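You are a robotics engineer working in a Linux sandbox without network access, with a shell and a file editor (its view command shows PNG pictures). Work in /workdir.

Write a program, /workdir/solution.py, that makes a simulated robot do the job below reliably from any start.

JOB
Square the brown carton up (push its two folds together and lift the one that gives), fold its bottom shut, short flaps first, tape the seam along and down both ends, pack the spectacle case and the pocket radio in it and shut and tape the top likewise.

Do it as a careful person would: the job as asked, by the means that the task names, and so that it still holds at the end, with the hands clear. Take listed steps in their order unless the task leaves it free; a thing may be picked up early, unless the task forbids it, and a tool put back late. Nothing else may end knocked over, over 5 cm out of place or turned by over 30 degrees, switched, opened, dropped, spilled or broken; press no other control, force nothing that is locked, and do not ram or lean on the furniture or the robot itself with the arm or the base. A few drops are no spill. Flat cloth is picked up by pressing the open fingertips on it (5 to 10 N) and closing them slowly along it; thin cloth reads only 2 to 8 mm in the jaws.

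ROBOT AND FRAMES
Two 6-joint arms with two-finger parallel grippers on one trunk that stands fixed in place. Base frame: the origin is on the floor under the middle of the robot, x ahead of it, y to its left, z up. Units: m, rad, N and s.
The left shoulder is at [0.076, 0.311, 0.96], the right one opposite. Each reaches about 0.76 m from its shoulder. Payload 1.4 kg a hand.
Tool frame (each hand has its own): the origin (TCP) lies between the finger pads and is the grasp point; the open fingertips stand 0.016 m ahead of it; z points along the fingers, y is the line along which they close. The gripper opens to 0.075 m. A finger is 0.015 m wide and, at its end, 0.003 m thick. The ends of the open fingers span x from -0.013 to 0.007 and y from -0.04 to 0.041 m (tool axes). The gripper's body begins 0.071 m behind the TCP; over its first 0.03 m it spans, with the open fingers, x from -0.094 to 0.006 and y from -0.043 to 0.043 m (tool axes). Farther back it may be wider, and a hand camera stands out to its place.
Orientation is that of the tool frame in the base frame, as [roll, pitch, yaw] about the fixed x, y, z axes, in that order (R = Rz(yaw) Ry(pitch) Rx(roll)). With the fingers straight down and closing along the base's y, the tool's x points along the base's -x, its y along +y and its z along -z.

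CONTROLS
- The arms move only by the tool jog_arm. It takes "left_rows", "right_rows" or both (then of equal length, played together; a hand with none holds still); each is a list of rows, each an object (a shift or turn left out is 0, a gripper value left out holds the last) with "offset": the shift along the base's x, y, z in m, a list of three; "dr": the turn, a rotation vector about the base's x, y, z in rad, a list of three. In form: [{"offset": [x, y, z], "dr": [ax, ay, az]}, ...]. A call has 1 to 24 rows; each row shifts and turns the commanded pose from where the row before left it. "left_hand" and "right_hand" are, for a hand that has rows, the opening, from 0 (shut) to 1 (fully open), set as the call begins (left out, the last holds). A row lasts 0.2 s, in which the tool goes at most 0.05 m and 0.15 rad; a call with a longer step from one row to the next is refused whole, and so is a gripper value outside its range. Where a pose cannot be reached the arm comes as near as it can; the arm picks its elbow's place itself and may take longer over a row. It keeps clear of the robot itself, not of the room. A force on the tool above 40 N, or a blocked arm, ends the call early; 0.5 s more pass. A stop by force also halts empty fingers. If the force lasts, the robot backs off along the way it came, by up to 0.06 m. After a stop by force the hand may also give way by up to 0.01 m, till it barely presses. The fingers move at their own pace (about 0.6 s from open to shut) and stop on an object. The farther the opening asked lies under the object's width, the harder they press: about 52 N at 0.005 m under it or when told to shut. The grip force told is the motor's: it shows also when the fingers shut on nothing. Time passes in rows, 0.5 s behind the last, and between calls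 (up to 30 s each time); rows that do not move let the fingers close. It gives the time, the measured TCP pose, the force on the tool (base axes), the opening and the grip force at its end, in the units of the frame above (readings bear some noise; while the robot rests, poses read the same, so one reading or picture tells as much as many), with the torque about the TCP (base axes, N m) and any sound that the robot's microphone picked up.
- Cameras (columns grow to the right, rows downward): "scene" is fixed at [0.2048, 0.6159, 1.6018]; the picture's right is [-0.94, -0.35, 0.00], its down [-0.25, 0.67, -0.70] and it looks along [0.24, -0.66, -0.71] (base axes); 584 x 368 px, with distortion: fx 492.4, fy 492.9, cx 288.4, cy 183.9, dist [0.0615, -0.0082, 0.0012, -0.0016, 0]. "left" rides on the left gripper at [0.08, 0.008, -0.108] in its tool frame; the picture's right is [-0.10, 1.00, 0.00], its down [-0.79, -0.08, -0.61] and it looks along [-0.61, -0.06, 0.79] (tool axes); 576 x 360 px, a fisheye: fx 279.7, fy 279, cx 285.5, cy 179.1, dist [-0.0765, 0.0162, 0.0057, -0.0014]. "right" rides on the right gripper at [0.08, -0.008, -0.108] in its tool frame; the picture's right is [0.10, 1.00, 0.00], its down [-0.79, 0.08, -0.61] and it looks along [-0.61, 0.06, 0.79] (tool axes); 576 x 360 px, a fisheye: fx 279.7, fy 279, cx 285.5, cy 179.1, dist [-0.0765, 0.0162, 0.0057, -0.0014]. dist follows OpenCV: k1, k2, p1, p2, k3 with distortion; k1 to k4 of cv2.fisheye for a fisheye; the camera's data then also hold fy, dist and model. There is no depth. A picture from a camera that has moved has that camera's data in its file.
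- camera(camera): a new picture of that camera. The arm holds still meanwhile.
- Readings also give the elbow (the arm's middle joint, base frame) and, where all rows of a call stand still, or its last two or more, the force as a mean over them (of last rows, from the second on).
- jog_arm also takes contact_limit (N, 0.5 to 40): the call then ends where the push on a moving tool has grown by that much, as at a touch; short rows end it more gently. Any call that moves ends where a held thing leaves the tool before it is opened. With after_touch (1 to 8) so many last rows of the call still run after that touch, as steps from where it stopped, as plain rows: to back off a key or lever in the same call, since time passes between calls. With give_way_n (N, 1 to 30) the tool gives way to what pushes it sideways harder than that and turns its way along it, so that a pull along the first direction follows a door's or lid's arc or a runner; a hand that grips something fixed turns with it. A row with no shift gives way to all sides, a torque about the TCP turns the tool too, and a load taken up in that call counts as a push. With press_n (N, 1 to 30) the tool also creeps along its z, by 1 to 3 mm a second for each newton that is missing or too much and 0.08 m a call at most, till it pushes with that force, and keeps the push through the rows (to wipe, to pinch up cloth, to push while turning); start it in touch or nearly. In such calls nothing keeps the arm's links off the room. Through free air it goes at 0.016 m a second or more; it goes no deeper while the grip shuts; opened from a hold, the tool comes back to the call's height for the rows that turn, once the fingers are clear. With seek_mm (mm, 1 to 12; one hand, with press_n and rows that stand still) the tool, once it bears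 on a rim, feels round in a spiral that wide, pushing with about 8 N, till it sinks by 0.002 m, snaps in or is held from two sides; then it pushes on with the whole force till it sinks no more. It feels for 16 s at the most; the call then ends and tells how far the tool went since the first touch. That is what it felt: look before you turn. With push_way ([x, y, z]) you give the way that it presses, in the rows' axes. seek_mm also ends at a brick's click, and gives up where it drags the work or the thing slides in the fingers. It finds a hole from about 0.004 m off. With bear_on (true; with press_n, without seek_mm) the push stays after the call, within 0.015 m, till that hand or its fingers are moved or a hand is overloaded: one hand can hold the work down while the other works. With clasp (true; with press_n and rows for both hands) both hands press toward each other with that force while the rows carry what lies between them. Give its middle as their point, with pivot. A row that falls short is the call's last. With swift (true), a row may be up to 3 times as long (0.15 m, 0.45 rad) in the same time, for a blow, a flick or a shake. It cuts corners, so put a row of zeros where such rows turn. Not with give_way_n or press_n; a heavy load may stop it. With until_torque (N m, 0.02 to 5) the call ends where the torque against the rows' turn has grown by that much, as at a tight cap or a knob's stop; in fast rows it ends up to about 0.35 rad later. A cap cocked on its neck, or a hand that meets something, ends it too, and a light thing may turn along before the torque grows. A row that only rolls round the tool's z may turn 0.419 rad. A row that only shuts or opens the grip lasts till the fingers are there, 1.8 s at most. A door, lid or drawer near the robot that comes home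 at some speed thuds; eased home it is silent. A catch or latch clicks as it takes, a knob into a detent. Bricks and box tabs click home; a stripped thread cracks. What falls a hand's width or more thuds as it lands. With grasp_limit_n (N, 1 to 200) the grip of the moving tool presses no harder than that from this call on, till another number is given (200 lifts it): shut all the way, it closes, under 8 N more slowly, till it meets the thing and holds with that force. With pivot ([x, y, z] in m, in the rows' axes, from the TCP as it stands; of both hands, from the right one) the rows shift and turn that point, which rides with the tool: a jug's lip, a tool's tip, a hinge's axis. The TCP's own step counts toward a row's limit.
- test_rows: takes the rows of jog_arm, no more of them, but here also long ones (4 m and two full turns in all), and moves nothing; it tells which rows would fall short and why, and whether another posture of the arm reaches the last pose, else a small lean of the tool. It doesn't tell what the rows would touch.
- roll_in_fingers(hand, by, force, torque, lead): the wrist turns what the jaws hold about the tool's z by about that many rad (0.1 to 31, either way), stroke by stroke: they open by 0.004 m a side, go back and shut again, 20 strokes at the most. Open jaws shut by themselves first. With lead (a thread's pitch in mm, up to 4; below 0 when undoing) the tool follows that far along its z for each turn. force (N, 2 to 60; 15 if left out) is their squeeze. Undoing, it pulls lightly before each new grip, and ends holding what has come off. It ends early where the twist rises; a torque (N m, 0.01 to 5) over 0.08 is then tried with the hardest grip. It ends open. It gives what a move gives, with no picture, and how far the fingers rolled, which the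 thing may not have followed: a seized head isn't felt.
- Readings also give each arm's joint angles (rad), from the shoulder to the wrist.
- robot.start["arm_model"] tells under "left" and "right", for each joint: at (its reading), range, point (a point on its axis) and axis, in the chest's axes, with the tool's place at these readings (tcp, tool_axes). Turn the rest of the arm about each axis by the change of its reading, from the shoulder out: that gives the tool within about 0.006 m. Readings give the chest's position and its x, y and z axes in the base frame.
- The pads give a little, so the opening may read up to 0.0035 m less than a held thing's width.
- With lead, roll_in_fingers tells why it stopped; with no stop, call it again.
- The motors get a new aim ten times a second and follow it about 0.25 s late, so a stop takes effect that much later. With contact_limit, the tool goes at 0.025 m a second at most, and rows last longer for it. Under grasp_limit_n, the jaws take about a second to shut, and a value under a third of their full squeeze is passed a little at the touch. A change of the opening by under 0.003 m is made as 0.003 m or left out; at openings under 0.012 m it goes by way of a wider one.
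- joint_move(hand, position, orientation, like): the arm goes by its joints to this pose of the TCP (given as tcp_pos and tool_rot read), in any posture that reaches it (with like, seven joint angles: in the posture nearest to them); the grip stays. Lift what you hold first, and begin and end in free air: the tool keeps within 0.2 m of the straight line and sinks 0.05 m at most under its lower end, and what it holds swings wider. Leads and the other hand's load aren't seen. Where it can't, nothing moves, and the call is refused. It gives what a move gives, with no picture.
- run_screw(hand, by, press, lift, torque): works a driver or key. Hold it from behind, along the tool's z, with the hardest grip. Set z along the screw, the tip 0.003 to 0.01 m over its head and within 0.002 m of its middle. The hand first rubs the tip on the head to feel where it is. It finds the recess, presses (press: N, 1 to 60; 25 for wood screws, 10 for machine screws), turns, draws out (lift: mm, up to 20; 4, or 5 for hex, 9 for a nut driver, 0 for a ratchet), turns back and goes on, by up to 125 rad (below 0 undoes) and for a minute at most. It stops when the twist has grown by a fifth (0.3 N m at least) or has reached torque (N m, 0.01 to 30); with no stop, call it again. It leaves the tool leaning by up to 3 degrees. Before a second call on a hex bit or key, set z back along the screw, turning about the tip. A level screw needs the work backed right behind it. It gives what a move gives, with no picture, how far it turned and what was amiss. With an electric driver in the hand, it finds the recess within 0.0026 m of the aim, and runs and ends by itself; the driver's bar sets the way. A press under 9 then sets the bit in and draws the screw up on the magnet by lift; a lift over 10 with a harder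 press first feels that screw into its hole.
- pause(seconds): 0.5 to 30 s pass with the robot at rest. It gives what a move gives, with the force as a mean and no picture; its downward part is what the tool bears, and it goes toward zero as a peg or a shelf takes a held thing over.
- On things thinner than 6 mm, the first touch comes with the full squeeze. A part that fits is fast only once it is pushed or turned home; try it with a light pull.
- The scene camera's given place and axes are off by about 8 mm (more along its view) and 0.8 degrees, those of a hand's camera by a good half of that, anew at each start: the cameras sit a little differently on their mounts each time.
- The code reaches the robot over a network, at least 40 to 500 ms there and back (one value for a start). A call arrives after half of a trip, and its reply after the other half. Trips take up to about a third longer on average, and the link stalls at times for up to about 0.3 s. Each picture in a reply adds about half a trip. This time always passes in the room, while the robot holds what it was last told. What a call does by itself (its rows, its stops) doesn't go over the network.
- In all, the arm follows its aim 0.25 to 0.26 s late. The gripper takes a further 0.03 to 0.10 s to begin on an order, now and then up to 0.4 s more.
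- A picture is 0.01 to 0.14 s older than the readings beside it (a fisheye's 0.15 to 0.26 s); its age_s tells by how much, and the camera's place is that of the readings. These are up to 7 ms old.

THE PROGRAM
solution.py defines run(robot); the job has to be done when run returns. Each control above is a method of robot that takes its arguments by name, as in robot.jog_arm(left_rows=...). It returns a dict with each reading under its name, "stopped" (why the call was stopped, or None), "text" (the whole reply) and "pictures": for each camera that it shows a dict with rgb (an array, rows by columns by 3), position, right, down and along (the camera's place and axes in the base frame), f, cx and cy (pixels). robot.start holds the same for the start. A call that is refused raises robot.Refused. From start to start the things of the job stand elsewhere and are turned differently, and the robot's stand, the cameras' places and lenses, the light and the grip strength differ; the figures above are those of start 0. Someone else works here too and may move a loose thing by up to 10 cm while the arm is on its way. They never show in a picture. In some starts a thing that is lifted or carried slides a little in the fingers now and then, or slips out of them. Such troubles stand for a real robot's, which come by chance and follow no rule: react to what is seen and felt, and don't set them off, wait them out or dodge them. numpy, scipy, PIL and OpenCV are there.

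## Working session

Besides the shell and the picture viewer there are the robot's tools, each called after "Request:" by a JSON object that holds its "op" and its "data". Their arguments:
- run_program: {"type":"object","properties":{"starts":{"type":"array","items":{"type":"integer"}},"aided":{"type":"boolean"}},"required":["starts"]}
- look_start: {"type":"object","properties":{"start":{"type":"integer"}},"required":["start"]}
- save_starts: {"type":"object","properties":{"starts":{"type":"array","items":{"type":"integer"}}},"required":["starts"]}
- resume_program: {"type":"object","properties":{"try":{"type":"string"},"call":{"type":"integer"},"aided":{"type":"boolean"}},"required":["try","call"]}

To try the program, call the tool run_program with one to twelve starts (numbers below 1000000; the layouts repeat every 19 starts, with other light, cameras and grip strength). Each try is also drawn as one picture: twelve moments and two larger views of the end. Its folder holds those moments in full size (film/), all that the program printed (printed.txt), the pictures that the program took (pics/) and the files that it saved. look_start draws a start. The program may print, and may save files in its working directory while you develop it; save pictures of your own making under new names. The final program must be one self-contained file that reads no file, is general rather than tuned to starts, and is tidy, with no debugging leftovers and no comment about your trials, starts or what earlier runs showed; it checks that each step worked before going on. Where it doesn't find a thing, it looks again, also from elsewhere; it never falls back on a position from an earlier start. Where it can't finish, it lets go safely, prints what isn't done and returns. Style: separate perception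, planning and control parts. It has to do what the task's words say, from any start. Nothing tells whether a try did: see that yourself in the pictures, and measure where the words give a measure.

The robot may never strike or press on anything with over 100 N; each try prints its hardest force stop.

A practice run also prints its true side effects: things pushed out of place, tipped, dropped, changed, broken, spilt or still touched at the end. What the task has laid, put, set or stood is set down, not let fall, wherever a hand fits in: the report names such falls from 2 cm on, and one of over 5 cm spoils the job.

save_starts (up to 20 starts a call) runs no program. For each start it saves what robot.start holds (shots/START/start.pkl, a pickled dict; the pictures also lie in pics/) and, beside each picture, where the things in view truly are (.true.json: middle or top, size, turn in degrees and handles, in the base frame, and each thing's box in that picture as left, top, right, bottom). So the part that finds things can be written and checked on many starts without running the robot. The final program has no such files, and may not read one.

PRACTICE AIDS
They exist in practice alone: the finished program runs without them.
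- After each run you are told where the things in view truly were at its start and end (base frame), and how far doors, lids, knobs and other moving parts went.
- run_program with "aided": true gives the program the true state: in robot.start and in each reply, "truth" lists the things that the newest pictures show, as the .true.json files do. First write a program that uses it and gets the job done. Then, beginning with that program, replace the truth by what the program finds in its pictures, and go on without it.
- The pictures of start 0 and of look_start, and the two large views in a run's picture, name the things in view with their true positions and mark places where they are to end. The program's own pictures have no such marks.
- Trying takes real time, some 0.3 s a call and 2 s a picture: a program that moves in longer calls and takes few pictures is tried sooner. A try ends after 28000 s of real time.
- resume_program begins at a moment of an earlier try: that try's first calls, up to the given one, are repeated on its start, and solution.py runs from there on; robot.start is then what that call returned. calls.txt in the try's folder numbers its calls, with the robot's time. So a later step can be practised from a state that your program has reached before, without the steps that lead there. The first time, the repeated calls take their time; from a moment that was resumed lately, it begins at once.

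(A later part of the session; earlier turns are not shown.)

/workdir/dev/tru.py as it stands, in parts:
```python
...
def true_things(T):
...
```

```bash
cd /workdir/dev; cat lib2.py lib3.py lib5.py; cat e15.py e16.py
```

```text
def flat(b):
    c = b.truth['brown carton']; C = np.array(c['centre']); C[2] = TABLE; u = head(c['yaw']); return C - 0.11 * u, c['yaw']
def sweep(b, at, AA, **kw):
    P = [at(a) for a in AA]; return b.path([p[0] for p in P], [p[1] for p in P], **kw)
def pinch(c, psi, th, thh, chi=50, off=-0.02, depth=0.026):
    u = head(psi); f = np.cross(UP, u)
    def gn(t): return np.cos(t) * f - np.sin(t) * UP, np.sin(t) * f + np.cos(t) * UP
    g, n = gn(rad(th)); g2, n2 = gn(rad(thh))
    return c + 0.0766 * n - 0.0456 * g - (0.076 - depth) * g2 + off * u, frame(np.cos(rad(chi)) * g2 + np.sin(rad(chi)) * u, y=n2)
def where(b, tag='', cams=('scene',)):
    S = tell(b, tag, cams); W = {n.split()[2]: np.array(t['centre']) for n, t in S.items() if n.endswith('wall')}
    if 'brown carton' in S: W['front'] = np.array(S['brown carton']['centre'])
    print('   ', {k: v.round(3).tolist() for k, v in W.items()})
    return S
def roll_over(b, c0, psi0, c1, psi1, far=0.122):
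    p, R = pinch(c0, psi0, 0, 0)[0], pinch(c0, psi0, 0, 15)[1]; d = unit(R[:, 2] * [1, 1, 0])
    u = head(psi0); G = np.column_stack([u, UP, np.cross(u, UP)])
    travel(b, 'left', (p - 0.06 * np.cross(UP, u), R), [(c0, G, np.array([0.115, 0.08, 0.122]))] + things(b), gap=0.064); where(b, 'before'); b.go(left=(p, R), step=0.015); where(b, 'in', ('scene', 'left'))
    b.grip(6, left_hand=0); b.show('grip', ['left']); where(b, 'grip', ('scene', 'left'))
    def at(t):
        th = 90 * t; s = min(1, t / 0.65); psi = psi0 + (psi1 - psi0) * min(1, t * 2.5); f = np.cross(UP, head(psi))
        e0 = c0 + far * np.cross(UP, head(psi0)); e1 = c1 - 0.078 * f; e = e0 + (e1 - e0) * s; e[2] = TABLE + np.interp(t, [0, 0.15, 0.6, 0.75, 1], [0, 0.025, 0.025, 0.005, 0])
        c = e + f * (0.078 * np.sin(rad(th)) - far * np.cos(rad(th))) + UP * (0.078 * np.cos(rad(th)) + far * np.sin(rad(th)))
        return L(pinch(c, psi, th, th + np.interp(t, [0, 0.2, 0.6, 0.85, 1], [15, 5, 12, 12, 0])), 1.0 * UP * (t < 0.8))
    for k in range(4):
        b.path(left=[at(t) for t in np.linspace(k / 4, k / 4 + 0.25, 9)[1:]], step=0.02); 
    b.show('end', ['left']); b.grip(4, left_hand=0.5); p, R = b.cmd['left']; b.go(left=(p - 0.04 * R[:, 2] + 0.03 * UP, R), step=0.02); where(b, 'set')
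GUN = np.array([(x, -0.018, z, 0.014) for x in (-0.143, -0.11, -0.075, -0.04) for z in (-0.012, 0.012)] + [(0.036 + 0.028 * np.cos(a), 0.009 + 0.028 * np.sin(a), 0, 0.031) for a in np.arange(6) * np.pi / 3]
               + [(x, y, z, 0.013) for x, y in ((0.141, -0.05), (0.118, -0.03), (0.095, -0.02)) for z in (-0.017, 0.017)])
BETA, GRIP = 20, np.array([-0.075, -0.018, -0.008]); ROLLER = np.array([0.141, -0.05, 0])
def in_tool(P): return (np.asarray(P) - GRIP) @ tool(0, BETA, 180)
def held(): return np.column_stack([in_tool(GUN[:, :3]), GUN[:, 3]])
def gun_truth(b):
    g = b.truth['red tape gun']; G = rz(rad(g['yaw'])); return np.array(g['centre']) + G @ GRIP, G
def fetch_gun(b, obst, hd=70):
    H, G = gun_truth(b); R = G @ tool(0, 20)
    travel(b, 'right', (H + 0.09 * UP, R), obst + things(b), gap=0.055); b.go(right=(H, R), step=0.02); b.grip(right_hand=0)
    R2 = tool(hd, 20)
    b.go(right=(H + 0.015 * UP, R), step=0.008); b.go(right=(H + 0.015 * UP, R2)); b.go(right=(H, R2), step=0.008); b.grip(right_hand=0.7)
    b.go(right=(H + 0.08 * UP, R2), step=0.02); tell(b, 'turned', ('scene', 'right')); H, G = gun_truth(b); R3 = G @ tool(0, BETA, 180)
    b.move(right=(H + 0.08 * UP, R3)); b.go(right=(H, R3), step=0.02); b.grip(right_hand=0); b.show('grasp', ['right'])
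    b.go(right=(H + 0.12 * UP, R3), step=0.02)
def gun_at(roller, s, al, F=np.zeros(3)):
    G = gunframe(s, al); com = roller + G @ (np.array([0.01, 0, 0]) - ROLLER); W = 5 * UP
    return (roller + G @ (GRIP - ROLLER), G @ tool(0, BETA, 180)), W + F, np.cross(com - roller, W), in_tool(ROLLER)
def gun_check(b, s, tag=''):
    p, R = b.pose('right'); g = b.truth['red tape gun']; c, H = np.array(g['centre']), np.array(g['handles'][0])
    G = R @ tool(0, BETA, 180).T; d0 = G @ [0.094, 0.018, 0]; d1 = c - H; G = rotv(np.cross(unit(d0), unit(d1))) @ G; B = np.column_stack([s, np.cross(UP, s), UP])
    print('   gun', tag, 'read roller', (p + R @ in_tool(ROLLER)).round(3), 'true-read', (1000 * (c + G @ ROLLER - p - R @ in_tool(ROLLER)) @ B).round(0), 'handle', (1000 * (H - p - R @ in_tool([-0.094, -0.018, 0])) @ B).round(0), g['yaw'], g['tilt'])
def track(b, at, AA, per=3, gain=0.8, bias=None, say=None, **kw):
    """at(a) -> {hand: (pose, force[, torque, point])}; integral action in joint space between calls"""
    bias = bias if bias is not None else {}; lim = np.array([4, 4, 4, 10, 10, 10]) / 100
    for a0, a1 in zip(AA, AA[1:]):
        P = {}
        for a in np.linspace(a0, a1, per + 1)[1:]:
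            for h, (pose, F, *more) in at(a).items():
                T, pt = more or (np.zeros(3), (0, 0, 0.016))
                P.setdefault(h, []).append(ARM[h].chain(ARM[h].ik(*ARM[h].loaded(pose, F, pt, T))[0] + bias.setdefault(h, np.zeros(6)))[:2])
        ok = b.path(**P, step=0.02, **kw); o = []
        for h, (pose, F, *more) in at(a1).items():
            m = b.pose(h); e = ARM[h].ik(*pose)[0] - ARM[h].ik(*m)[0]; pt = np.array(more[1] if more else (0, 0, 0.016))
            bias[h] = np.clip(bias[h] + gain * e, -lim, lim)
            o += [h[0], (1000 * (m[0] + m[1] @ pt - pose[0] - pose[1] @ pt)).round(0), b.last[h + '_force']]
        VERB and print('  a=%.2f' % a1, *o)
        if say and a1 in say: tell(b, '%.2f' % a1)
        if not ok: return None
    return bias
def seam(top, s, t, low=0.045, r=0.012, L=0.1133):
    """roller centre and outward normal at arc length t from the start"""
    q = np.pi / 2 * r; a = rad(np.interp(t, [low, low + q, low + q + 2 * L, low + 2 * q + 2 * L], [0, 90, 90, 180])); n = np.cos(a) * s + np.sin(a) * UP
    return top + s * (L - np.clip(t - low - q, 0, 2 * L)) + UP * (min(t - low, 0) - max(t - low - 2 * q - 2 * L, 0)) + r * n, n
class Gun:
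    def __init__(s, b, u): s.b, s.u, s.bias, s.shift = b, u, np.zeros(6), np.zeros(3)
    def roller(s): p, R = s.b.pose('right'); return p + R @ in_tool(ROLLER)
    def step(s, pts, feel=None, left=None):
        """pts: (roller, alpha, force); along feel the place is taken from the reading"""
        A = ARM['right']; P = []
        for p, al, F in pts:
            pose, F, T, pt = gun_at(p + s.shift, s.u, al, F); P.append(A.chain(A.ik(*A.loaded(pose, F, pt, T))[0] + s.bias)[:2])
        ok = s.b.path(right=P, left=left, step=0.02); e = s.roller() - p - s.shift
        if feel is not None: pose = (pose[0] + feel * (e @ feel), pose[1]); s.shift = s.shift + feel * np.clip(e @ feel, -0.008, 0.008)
        s.bias = np.clip(s.bias + 0.7 * (A.ik(*pose)[0] - A.ik(*s.b.pose('right'))[0]), -np.array([4, 4, 4, 10, 10, 10]) / 100, np.array([4, 4, 4, 10, 10, 10]) / 100)
        B = np.column_stack([s.u, np.cross(UP, s.u), UP])
        VERB and print('  al %.0f e' % al, (1000 * e @ B).round(0), 'shift', (1000 * s.shift @ B).round(0), 'F', ((s.b.last['right_force'] + 5 * UP) @ B).round(0), 'FL', (s.b.last['left_force'] @ B).round(0))
        return ok
BETA = 10
def regrasp(b):
    tell(b, 'turned', ('scene', 'right')); H, G = gun_truth(b); R3 = G @ tool(0, BETA, 180)
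    b.move(right=(H + 0.08 * UP, R3)); b.go(right=(H, R3), step=0.02); b.grip(right_hand=0)
    b.go(right=(H + 0.12 * UP, R3), step=0.02); del b.truth['red tape gun']
class Tape:
    def __init__(s, b, top, psi):
        s.b, s.top, s.G, s.psi = b, np.array(top), rz(rad(psi)), psi; s.u = s.G[:, 0]; s.S = Servo(b); s.S.load['right'] = (5, in_tool([0.01, 0, 0])); s.shift = np.zeros(3)
    def aim(s, u, z, al, Fu=0, Fz=0):
        return Aim(s.top + u * s.u + z * UP + s.shift, gunframe(s.u, al) @ tool(0, BETA, 180), Fu * s.u + Fz * UP, in_tool(ROLLER))
    def step(s, pts, feel=None, left=None, step=0.01, tag=''):
        kw = {'left': left} if left else {}
        e = s.S.send(step=step, right=[s.aim(*p) for p in pts], **kw)['right']; d = NONE
        if feel is not None: d = feel * (e @ feel); s.shift = s.shift + feel * np.clip(e @ feel, -0.008, 0.008)
        s.S.learn('right', d); r = (s.S.point('right', in_tool(ROLLER)) - s.top) @ s.G
        print('  g', tag, 'al', pts[-1][2], 'at', (1000 * r).round(0), 'e', (1000 * e @ s.G).round(0), 'F', ((s.b.last['right_force'] + 5 * UP) @ s.G).round(0), 'L', (1000 * (s.S.point('left') - s.top) @ s.G).round(0), (s.b.last['left_force'] @ s.G).round(0))
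def dump(b, S, **more):
    print('STATE', json.dumps({'cmd': {h: np.r_[b.cmd[h][0], logr(b.cmd[h][1])].round(4).tolist() for h in HANDS}, 'bias': {h: S.bias[h].round(3).tolist() for h in HANDS}, **{k: np.round(v, 4).tolist() for k, v in more.items()}}))
def undump(b, S, d):
    for h in HANDS: b.cmd[h] = np.array(d['cmd'][h][:3]), rotv(d['cmd'][h][3:]); S.bias[h] = np.array(d['bias'][h])
def sweep_spheres(T, pts):
    Q = np.array([ARM['right'].ik(*T.aim(*p).pose())[0] for p in pts]); X, r = spheres('right', Q, np.vstack([hand_spheres(0.022), held()]))
    return X.reshape(-1, 3), np.tile(r, len(Q))
def sink(h, q, at, F):
    """command offset of the TCP that gives the force F"""
    A = ARM[h]; p, R, P, Ax = A.chain(q); return np.linalg.norm(A.chain(q + np.cross(Ax, p + R @ at - P) @ F / A.KP)[0] - p)
def steady(T, pts, boxes, gap=0.0):
    Y, ro = sweep_spheres(T, pts); SP = hand_spheres(gap); depth = np.r_[0.016 - SP[:, 2], np.ones(5)]
    def make(X): 
        P = T.top + np.clip(X[:, :1], -0.085, 0.07) * T.u + np.clip(X[:, 1:2], 0, 0.06) * T.G[:, 1] + 0.002 * UP
        return P, Rot.from_euler('ZYZ', X[:, 2:] * [1, -1, 1]).as_matrix() @ np.diag([-1., 1, -1])
    def parts(X):
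        P, R = make(X); m, Z, rr = body('left', P - R @ TIPPT, R, gap)
        D = (np.sqrt(np.maximum((Z * Z).sum(-1)[..., None] - 2 * Z @ Y.T + (Y * Y).sum(-1), 0)) - ro).min(-1) - rr
        d = np.min([box_dist(Z, x) for x in boxes], 0) - rr
        return m, D.min(-1), (d / np.minimum(0.02, 0.25 * depth)).min(-1), (P - T.top) @ T.G, -R[:, 2, 2]
    def score(X):
        m, D, c, p, down = parts(X); return np.minimum(np.minimum(np.minimum(m / 0.3, D / 0.04), c), 1) - 4 * p[:, 1] - 1.5 * abs(p[:, 0]) + 0.3 * down
    best = max((cem(score, [-0.04, 0.03, rad(T.psi + y), 0.8, r], [0.04, 0.03, 0.4, 0.2, 0.6], n=80, rounds=10) for y, r in ((-30, 0), (-50, 1), (-50, -1))), key=lambda o: o[0])
    P, R = make(best[1][None]); m, D, c, p, down = parts(best[1][None])
    print('steady margin %.2f clear %.3f %.1f' % (m[0], D[0], c[0]), p[0].round(3), np.degrees(best[1][2:]).round(0), 'sink %.3f' % sink('left', ARM['left'].ik(*Aim(P[0], R[0]).pose())[0], TIPPT, -10 * UP))
    return P[0], R[0]
def track(b, at, AA, per=3, gain=0.8, bias=None, say=None, **kw):
    """at(a) -> {hand: (pose, force)}; integral action in joint space between calls"""
    bias = bias or {h: np.zeros(6) for h in HANDS}
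    for a0, a1 in zip(AA, AA[1:]):
        P = {}
        for a in np.linspace(a0, a1, per + 1)[1:]:
            for h, (pose, F) in at(a).items():
                P.setdefault(h, []).append(ARM[h].chain(ARM[h].ik(*ARM[h].loaded(pose, F))[0] + bias[h])[:2])
        ok = b.path(**P, step=0.02, **kw); o = []
        for h, (pose, F) in at(a1).items():
            m = b.pose(h); e = ARM[h].ik(*pose)[0] - ARM[h].ik(*m)[0]
            bias[h] = np.clip(bias[h] + gain * e, -np.array([4, 4, 4, 10, 10, 10]) / 100, np.array([4, 4, 4, 10, 10, 10]) / 100)
            o += [h[0], (1000 * (m[0] + 0.016 * m[1][:, 2] - pose[0] - 0.016 * pose[1][:, 2])).round(0), b.last[h + '_force']]
        print('  a=%.0f' % a1, *o)
        if say and a1 in say: tell(b, '%.0f' % a1)
        if not ok: return None
    return bias
def fold_pair(b, c, G, kl, kr, top, ang0):
    AA = np.linspace(0, top, 5); R = {}
    def rr(a): return np.interp(a, [0, 60, 135], [0.06, 0.06, 0.052])
    for h, k in (('left', kl), ('right', kr)):
        out = np.array(OUT[k], float); wall = (c - G @ out * (0.5 - 0.012), G, np.array([0.5, 0.5, 0.5]))
        R[h] = choose2(h, [flap_point(c, G, k, a, rr(a), lift=0.004)[0] for a in AA], [carton_boxes(c, G, {**ang0, kl: a, kr: a}) + things(b) + [wall] for a in AA])
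    for h, k in (('left', kl), ('right', kr)):
        travel(b, h, tipat(flap_point(c, G, k, 0, rr(0), lift=0.03)[0], R[h](0)), carton_boxes(c, G, ang0) + things(b), gap=0)
    def at(a):
        o = {}
        for h, k in (('left', kl), ('right', kr)):
            P, n = flap_point(c, G, k, max(a, 0), rr(a), lift=0.003 + 0.001 * max(0, -a))
            o[h] = tipat(P, R[h](a / top)), -np.interp(a, [-5, 5, 30], [0, 1.5, 3]) * n
        return o
    bias = track(b, at, [-27, -20, -8, 0, 8, 16, 25, 35, 45, 55, 65, 75, 85, 95, 105, 115, 125, top], say=(0, 25, 45, 65, 85, 105, 125, top))
    b.note(b.r.pause(seconds=5)); tell(b, 'held', ('scene', 'left', 'right'))
    b.path(**{h: [(at(a)[h][0][0] + 0.012 * UP, R[h](a / top)) for a in np.linspace(top, 60, 10)] for h in HANDS}); tell(b, 'released')
    b.note(b.r.pause(seconds=5)); tell(b, '5s', ('scene', 'left', 'right'))
def run(robot):
    b = Bot(robot); tell(b)
    c, G = np.array([0.4215, -0.101, 0.856]), rz(rad(-61))
    fold_pair(b, c, G, 'L', 'R', 135, {})
def fold_long(b, c, G, top=92, off=0.018):
    AA = np.linspace(0, top, 4); R = {}; ang0 = {'L': 90, 'R': 86}; job = (('left', 'F', -off), ('right', 'N', off))
    def rr(a): return 0.06
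    for h, k, side in job:
        wall = (c - G[:, 0] * np.sign(side) * (0.5 - 0.005), G, np.array([0.5, 0.5, 0.5]))
        R[h] = choose2(h, [flap_point(c, G, k, a, rr(a), side, lift=0.004)[0] for a in AA], [carton_boxes(c, G, {**ang0, 'N': a, 'F': a}) + things(b) + [wall] for a in AA])
    b.go(*[(b.cmd[h][0] + 0.04 * UP, b.cmd[h][1]) for h in HANDS])
    for h, k, side in job:
        travel(b, h, tipat(flap_point(c, G, k, 0, rr(0), side, lift=0.03)[0], R[h](0)), carton_boxes(c, G, ang0) + things(b), gap=0)
    def at(a):
        o = {}
        for h, k, side in job:
            P, n = flap_point(c, G, k, max(a, 0), rr(a), side, lift=0.003 + 0.001 * max(0, -a))
            o[h] = tipat(P, R[h](a / top)), -np.interp(a, [-5, 5, 30], [0, 2, 4.5]) * n
        return o
    bias = track(b, at, [-27, -20, -8, 0, 8, 16, 25, 35, 45, 55, 65, 75, 85, top], say=(0, 16, 25, 35, 45, 65, 85, top))
    b.note(b.r.pause(seconds=8)); tell(b, 'held', ('scene', 'left', 'right'))
    b.path(**{h: [(at(a)[h][0][0] + 0.012 * UP, R[h](a / top)) for a in np.linspace(top, 30, 10)] for h in HANDS}); tell(b, 'released')
    b.note(b.r.pause(seconds=5)); tell(b, '5s', ('scene', 'left', 'right'))
def run(robot):
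    b = Bot(robot); tell(b)
    c, G = np.array([0.421, -0.099, 0.856]), rz(rad(-61))
    fold_long(b, c, G)
```

```bash
cd /workdir/dev; cat e25.py e26.py; cat fake.py; cat survey.py; cat mont.py; cat mk.sh
```

```text
VERB = True
def run(robot):
    b = Bot(robot); regrasp(b)
    c = np.array([0.447, -0.137, 0.856]); T = Tape(b, c + 0.049 * UP, -48); s = T.u; top = T.top; box_ = [hull(c, T.G)]; S = T.S
    RL = tool(-48, 38); H = top - 0.025 * s
    travel(b, 'left', Aim(H + 0.07 * UP, RL).pose(), box_ + things(b), gap=0.05)
    for z, F in ((0.045, 1), (0.025, 5), (0.007, 8)): S.send(step=0.01, left=[Aim(H + z * UP, RL, -F * UP)] * 2)
    H = H + 0.003 * UP; S.send(left=[Aim(H, RL, -11 * UP + 1.5 * s)])
    travel(b, 'right', T.aim(0.175, -0.01, 80).pose(), box_ + things(b), held=held())
    for u, z in ((0.17, -0.02), (0.155, -0.045), (0.145, -0.045), (0.135, -0.045)): T.step([(u, z, 80)] * 2, step=0.02)
    for F in (2, 3.5, 4.5): T.step([(0.1253, -0.045, 80, -F)] * 2, feel=s, step=0.007)
    for z in (-0.035, -0.022, -0.01): T.step([(0.1253, z, 80, -4.5, 1)] * 2, feel=s)
    T.step([(0.1253, -0.005, 80, -2, 1), (0.1253, 0.004, 78, -1, 1), (0.119, 0.012, 76, -1, 0), (0.105, 0.012, 74, -1, -2), (0.1, 0.012, 74, -1, -4)], feel=UP, tag='corner')
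    for u in (0.085, 0.07): T.step([(u, 0.012, 72, -1, -6)] * 2, feel=UP)
    END = [(-0.07, 0.012, 35), (-0.11, 0.012, 30), (-0.126, -0.01, 28), (-0.126, -0.045, 28), (-0.126, -0.045, 55)]
    shut = [(top - 0.085 * UP, T.G, np.array([0.1133, 0.0783, 0.085]))]; P2, R2 = steady(T, END, shut)
    S.send(left=[Aim(H, RL, -4 * UP), Aim(H + 0.02 * UP, RL), Aim(H + 0.03 * UP - 0.04 * s, RL)])
    travel(b, 'left', Aim(P2 + 0.06 * T.G[:, 1] + 0.02 * UP, R2).pose(), shut + things(b), gap=0)
    for u, al in ((0.05, 62), (0.03, 52), (0.005, 45), (-0.02, 40), (-0.045, 37), (-0.07, 35)): T.step([(u, 0.012, al, -1, -7)] * 2, feel=UP)
    S.to(left=[Aim(P2 + 0.02 * UP, R2)] * 2); e = S.send(step=0.01, left=[Aim(P2, R2, -F * UP) for F in (2, 10)])['left']; print('hold2', (1000 * e @ T.G).round(0), b.last['left_force'])
    where(b, 'hold2', ('scene', 'left')); dump(b, S, shift=T.shift, P2=P2, R2=logr(R2))
    for u, al in ((-0.09, 33), (-0.105, 31)): T.step([(u, 0.012, al, -1, -5)] * 2, feel=UP)
    T.step([(-0.11, 0.012, 30, -1, -2), (-0.12, 0.011, 30, -1, -1), (-0.128, 0.002, 29, 0, -1), (-0.127, -0.008, 28, 1, -1)], tag='corner')
    for z, F in ((-0.01, 3), (-0.02, 4.5), (-0.033, 4.5), (-0.046, 4.5)): T.step([(-0.1253, z, 28, F, -1)] * 2, feel=s)
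    where(b, 'down', ('scene', 'left')); dump(b, S, shift=T.shift)
    for al in (36, 44, 52, 60): T.step([(-0.1253, -0.046, al, 3.5, -1)] * 2, feel=s)
    where(b, 'tilted', ('scene', 'left'))
VERB = True
def run(robot):
    b = Bot(robot); c = np.array([0.458, -0.136, 0.856]); T = Tape(b, [0.447, -0.137, 0.905], -48); s = T.u; S = T.S
    undump(b, S, {"cmd": {"left": [0.4313, -0.0037, 0.8676, 1.2606, 2.4925, -1.0073], "right": [0.2735, 0.0625, 0.9866, -1.2536, 1.1174, -0.5443]}, "bias": {"left": [-0.002, 0.007, -0.017, 0.014, 0.002, 0.0], "right": [0.003, 0.02, 0.009, -0.01, -0.004, 0.007]}}); T.shift = np.array([0.0079, -0.0088, -0.0031])
    for al in (36, 44, 52, 56): T.step([(-0.1253, -0.046, al, 3.5, -1)] * 2, feel=s)
    T.step([(-0.1253, -0.046, 56, 0, 0), (-0.15, -0.04, 56), (-0.16, 0.0, 56), (-0.16, 0.05, 56)]); where(b, 'off', ('scene', 'left'))
    P2, R2 = np.array([0.4392, -0.0387, 0.907]), rotv([1.246, 2.3118, -1.132]); S.send(left=[Aim(P2, R2), Aim(P2 + 0.03 * UP, R2)])
    shut = [(c - 0.036 * UP, rz(rad(-42)), np.array([0.1133, 0.0783, 0.085]))]
    H, R3 = np.array([0.488, -0.51, 0.756]), rz(rad(70)) @ tool(0, BETA, 180)
    travel(b, 'right', (H + 0.12 * UP, R3), shut + things(b)[:2], held=held()); b.go(right=(H + 0.02 * UP, R3), step=0.015); b.show('', ['right']); b.go(right=(H + 0.005 * UP, R3), step=0.01); b.grip(right_hand=0.8); b.go(right=(H + 0.1 * UP, R3), step=0.02)
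    travel(b, 'left', b.look('left', np.array([0.29, 0.03, 0.98]), c), shut + things(b)); 
    travel(b, 'right', b.look('right', np.array([0.53, -0.40, 0.92]), c), shut + things(b)); where(b, 'look', ('scene', 'left', 'right'))
# dry run with a fake robot that follows its commands
import sys,glob,json,pickle,time
exec(open('/workdir/solution.py').read())
class Fake:
    Refused=Exception
    def __init__(s,n):
        s.start=pickle.load(open(f'/workdir/shots/{n}/start.pkl','rb')); s.now=dict(s.start); s.calls=0; s.rows=0
    def jog_arm(s,**kw):
        s.now=dict(s.now); s.calls+=1
        for h in ('left','right'):
            p=np.array(s.now[h+'_tcp_pos']); R=Rotation.from_euler('xyz',s.now[h+'_tool_rot'])
            for r in kw.get(h+'_rows',[]):
                assert norm(np.array(r['offset']))<=0.05 and norm(np.array(r['dr']))<=0.15
                p=p+r['offset']; R=Rotation.from_rotvec(r['dr'])*R; s.rows+=1
            s.now[h+'_tcp_pos']=p; s.now[h+'_tool_rot']=R.as_euler('xyz')
            if h+'_hand' in kw: s.now[h+'_finger_gap']=kw[h+'_hand']*0.075
        return s.now
    def __getattr__(s,k): return lambda **kw: s.now
if __name__=='__main__':
    F=Fake(int(sys.argv[1])); t=time.time(); run(F); print(F.calls,'calls',F.rows,'rows',time.time()-t)
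import pickle
def run(robot):
    arms = Arms(robot); data = []
    unknown = [span((0.2, -0.9, 0.7), (1.2, 0.6, 0.81)), span((0.57, -0.9, 0.7), (1.2, 0.6, 1.01))]
    def shot(*names):
        for n in names:
            r = arms.call('camera', camera=n)
            data.append({'name': n, 'picture': r['pictures'][n], 'truth': r.get('truth'), 'reading': {k: v for k, v in arms.reading.items() if k not in ('pictures', 'truth', 'text')}})
    plan = [(((0.27, 0.15, 1.15), (0.48, 0.03)), ((0.27, -0.42, 1.15), (0.48, -0.38))),
            (((0.32, 0.02, 1.02), (0.47, -0.08)), ((0.32, -0.5, 1.0), (0.5, -0.42))),
            (((0.38, 0.22, 0.98), (0.47, -0.05)), ((0.26, -0.25, 1.0), (0.48, -0.2))),
            (((0.25, -0.02, 0.98), (0.46, -0.2)), ((0.42, -0.55, 0.98), (0.47, -0.25))),
            (((0.42, 0.12, 1.05), (0.5, 0.05)), ((0.40, -0.33, 1.05), (0.5, -0.3)))]
    for k, pair in enumerate(plan):
        for hand, (eye, t) in zip(HANDS, pair):
            try: arms.travel(hand, viewpoint(hand, np.array([*t, TABLE]), np.array(eye), unknown, arms.spheres(OTHER[hand])), unknown, gap=0.0 if k % 2 == 0 else OPEN)
            except Trouble as e: print('TROUBLE', e)
        arms.wait(0.5); shot('left', 'right')
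        if k in (0, 2): shot('scene')
    pickle.dump(data, open('views.pkl', 'wb'))
import sys
from PIL import Image, ImageDraw
# usage: mont.py out cols scale files...
out=sys.argv[1]; cols=int(sys.argv[2]); sc=float(sys.argv[3]); fs=sys.argv[4:]
ims=[Image.open(f).convert('RGB') for f in fs]
W=int(max(i.size[0] for i in ims)*sc); H=int(max(i.size[1] for i in ims)*sc)
m=Image.new('RGB',(W*cols,H*((len(ims)+cols-1)//cols)))
for k,(f,i) in enumerate(zip(fs,ims)):
    i=i.resize((int(i.size[0]*sc),int(i.size[1]*sc)),Image.LANCZOS); ImageDraw.Draw(i).text((3,3),f.split('/')[-1][:-4],fill='yellow')
    m.paste(i,((k%cols)*W,(k//cols)*H))
m.save(out)
#!/bin/bash
cat "$@" > /workdir/solution.py
```

```bash
cd /workdir/dev; grep -n -A6 "def gunframe" lib*.py; grep -n -A4 "^def L(\|^def Rr(\|def loaded" lib1.py; grep -n "CAND" lib*.py plan.py | head -3; cat > lay2.py <<'EOF'
import sys,pickle,json,glob
for f in ('src/1_geometry.py','src/2_robot.py','src/3_things.py','tru.py'): exec(open(f).read())
for s in range(19):
    T={}
    for f in glob.glob(f'/workdir/shots/{s}/**/*.true.json',recursive=True):
        d=json.load(open(f)); d=d if isinstance(d,list) else d.get('things',d)
        T.update({t['name']:t for t in d})
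    W=true_things(T)
    print(s,*['%s(%.2f %.2f %.0f)'%(k[:4],t.x,t.y,t.yaw) for k,t in W.items()])
print(T.keys())
EOF
python lay2.py
```

```text
lib0.py:192:def gunframe(s, al):
lib0.py-193-    al = np.radians(al); x = np.cos(al) * s - np.sin(al) * UP; z = np.cross(s, UP)
lib0.py-194-    return np.column_stack([x, np.cross(z, x), z])
lib0.py-195-def gunpose(roller, s, al, beta=20, gx=-0.075, gz=-0.008):
lib0.py-196-    G = gunframe(s, al); return roller + G @ np.array([gx - 0.141, 0.032, gz]), G @ tool(0, beta, 180)
lib0.py-197-def fetch_gun(b, head=70, beta=20, gx=-0.075):
lib0.py-198-    g = b.truth['red tape gun']; H = np.array(g['handles'][0]); G = rz(np.radians(g['yaw'])); H = H + G @ [gx + 0.094, 0, -0.008]
--
lib1.py:154:def gunframe(s, al):
lib1.py-155-    al = rad(al); x = np.cos(al) * s - np.sin(al) * UP; z = np.cross(s, UP)
lib1.py-156-    return np.column_stack([x, np.cross(z, x), z])
lib1.py-157-def gunpose(roller, s, al, beta=20, gx=-0.075, gz=-0.008):
lib1.py-158-    G = gunframe(s, al); return roller + G @ np.array([gx - 0.141, 0.032, gz]), G @ tool(0, beta, 180)
lib1.py-159-def loadpic(f):
lib1.py-160-    c = json.load(open(f[:-4] + '.json')); c['rgb'] = cv2.imread(f[:-4] + '.png')[..., ::-1].copy(); return c
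50:    def loaded(s, pose, F, at=(0, 0, 0.016), T=(0, 0, 0)):
51-        q, _ = s.ik(*pose); p, R, P, A = s.chain(q)
52-        tau = np.cross(A, p + R @ np.asarray(at) - P) @ np.asarray(F, float) + A @ np.asarray(T, float)
53-        return s.chain(q + tau / s.KP)[:2]
54-ARM = {'left': Arm(1), 'right': Arm(-1)}
--
152:def L(pose, F, **k): return ARM['left'].loaded(pose, F, **k)
153:def Rr(pose, F, **k): return ARM['right'].loaded(pose, F, **k)
154-def gunframe(s, al):
155-    al = rad(al); x = np.cos(al) * s - np.sin(al) * UP; z = np.cross(s, UP)
156-    return np.column_stack([x, np.cross(z, x), z])
157-def gunpose(roller, s, al, beta=20, gx=-0.075, gz=-0.008):
lib1.py:205:CAND = np.array([tool(y, t, r) for y in range(-180, 180, 15) for t in range(10, 81, 10) for r in range(-180, 180, 30)])
lib1.py:206:def choose(h, tips, boxes, gap=0, cand=CAND, want=0.02):
plan.py:80:def choose2(h, P, boxes, gap=0, cand=CAND, tip=(-0.003, 0, 0.016), cost=0.15):
0 cart(0.48 -0.16 -121) tape(0.42 -0.61 -3) spec(0.46 0.22 90) pock(0.54 0.22 86) tray(0.50 0.22 88)
1 cart(0.51 -0.26 -93) spec(0.57 0.10 22) pock(0.60 0.03 18)
2 cart(0.53 -0.24 -109) spec(0.53 0.09 108) pock(0.60 0.11 104)
3 cart(0.50 -0.34 -79) spec(0.42 0.02 -83) pock(0.34 0.01 -87) tray(0.38 0.01 -85) leaf(0.62 -0.24 -84)
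4 cart(0.53 -0.25 -100) spec(0.58 0.07 186) pock(0.58 0.15 -178)
5 cart(0.52 -0.05 -77) tape(0.47 -0.52 0) spec(0.55 0.23 170) pock(0.57 0.31 166)
6 cart(0.48 -0.28 -82) spec(0.49 0.11 189) pock(0.48 0.19 -175) tray(0.48 0.15 187)
7 cart(0.47 -0.25 -89) spec(0.58 0.14 -51) pock(0.52 0.09 -55)
8 cart(0.48 -0.06 -93) tape(0.44 -0.49 -15) spec(0.58 0.30 -15) pock(0.56 0.22 -19)
9 cart(0.43 -0.18 -86) spec(0.50 0.22 219) pock(0.45 0.28 -145) tray(0.48 0.25 217)
10 tape(0.41 -0.54 22) spec(0.46 0.12 208) pock(0.42 0.20 -156) tray(0.44 0.16 206)
11 cart(0.50 -0.13 -87) tape(0.49 -0.51 4) spec(0.58 0.24 204) pock(0.55 0.32 -160)
12 cart(0.53 -0.28 -92) spec(0.50 0.06 207) pock(0.47 0.13 -157) tray(0.48 0.09 205)
13 cart(0.45 -0.30 -106) tape(0.40 -0.64 10) spec(0.48 0.15 -64) pock(0.41 0.12 -68) tray(0.45 0.14 -66)
14 cart(0.49 -0.16 -77) spec(0.49 0.20 1) pock(0.48 0.12 -3) tray(0.48 0.16 -1)
15 cart(0.53 -0.33 -84) spec(0.53 0.08 45) pock(0.58 0.02 41)
16 cart(0.47 -0.17 -99) tape(0.44 -0.59 22) spec(0.52 0.18 92) pock(0.60 0.18 88)
17 cart(0.50 -0.16 -69) tape(0.44 -0.57 6) spec(0.56 0.11 194) pock(0.54 0.19 -169)
18 cart(0.48 -0.23 -77) spec(0.45 0.24 21) pock(0.48 0.17 17) tray(0.46 0.20 19)
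dict_keys(['brown carton', 'spectacle case', 'brown carton inside', 'pocket radio', 'brown carton left bottom flap', 'brown carton front bottom flap', 'brown carton left wall', 'brown carton back bottom flap', 'brown carton left top flap', 'brown carton front top flap', 'brown carton back wall', 'brown carton right bottom flap', 'lost property tray', 'brown carton back top flap'])
```

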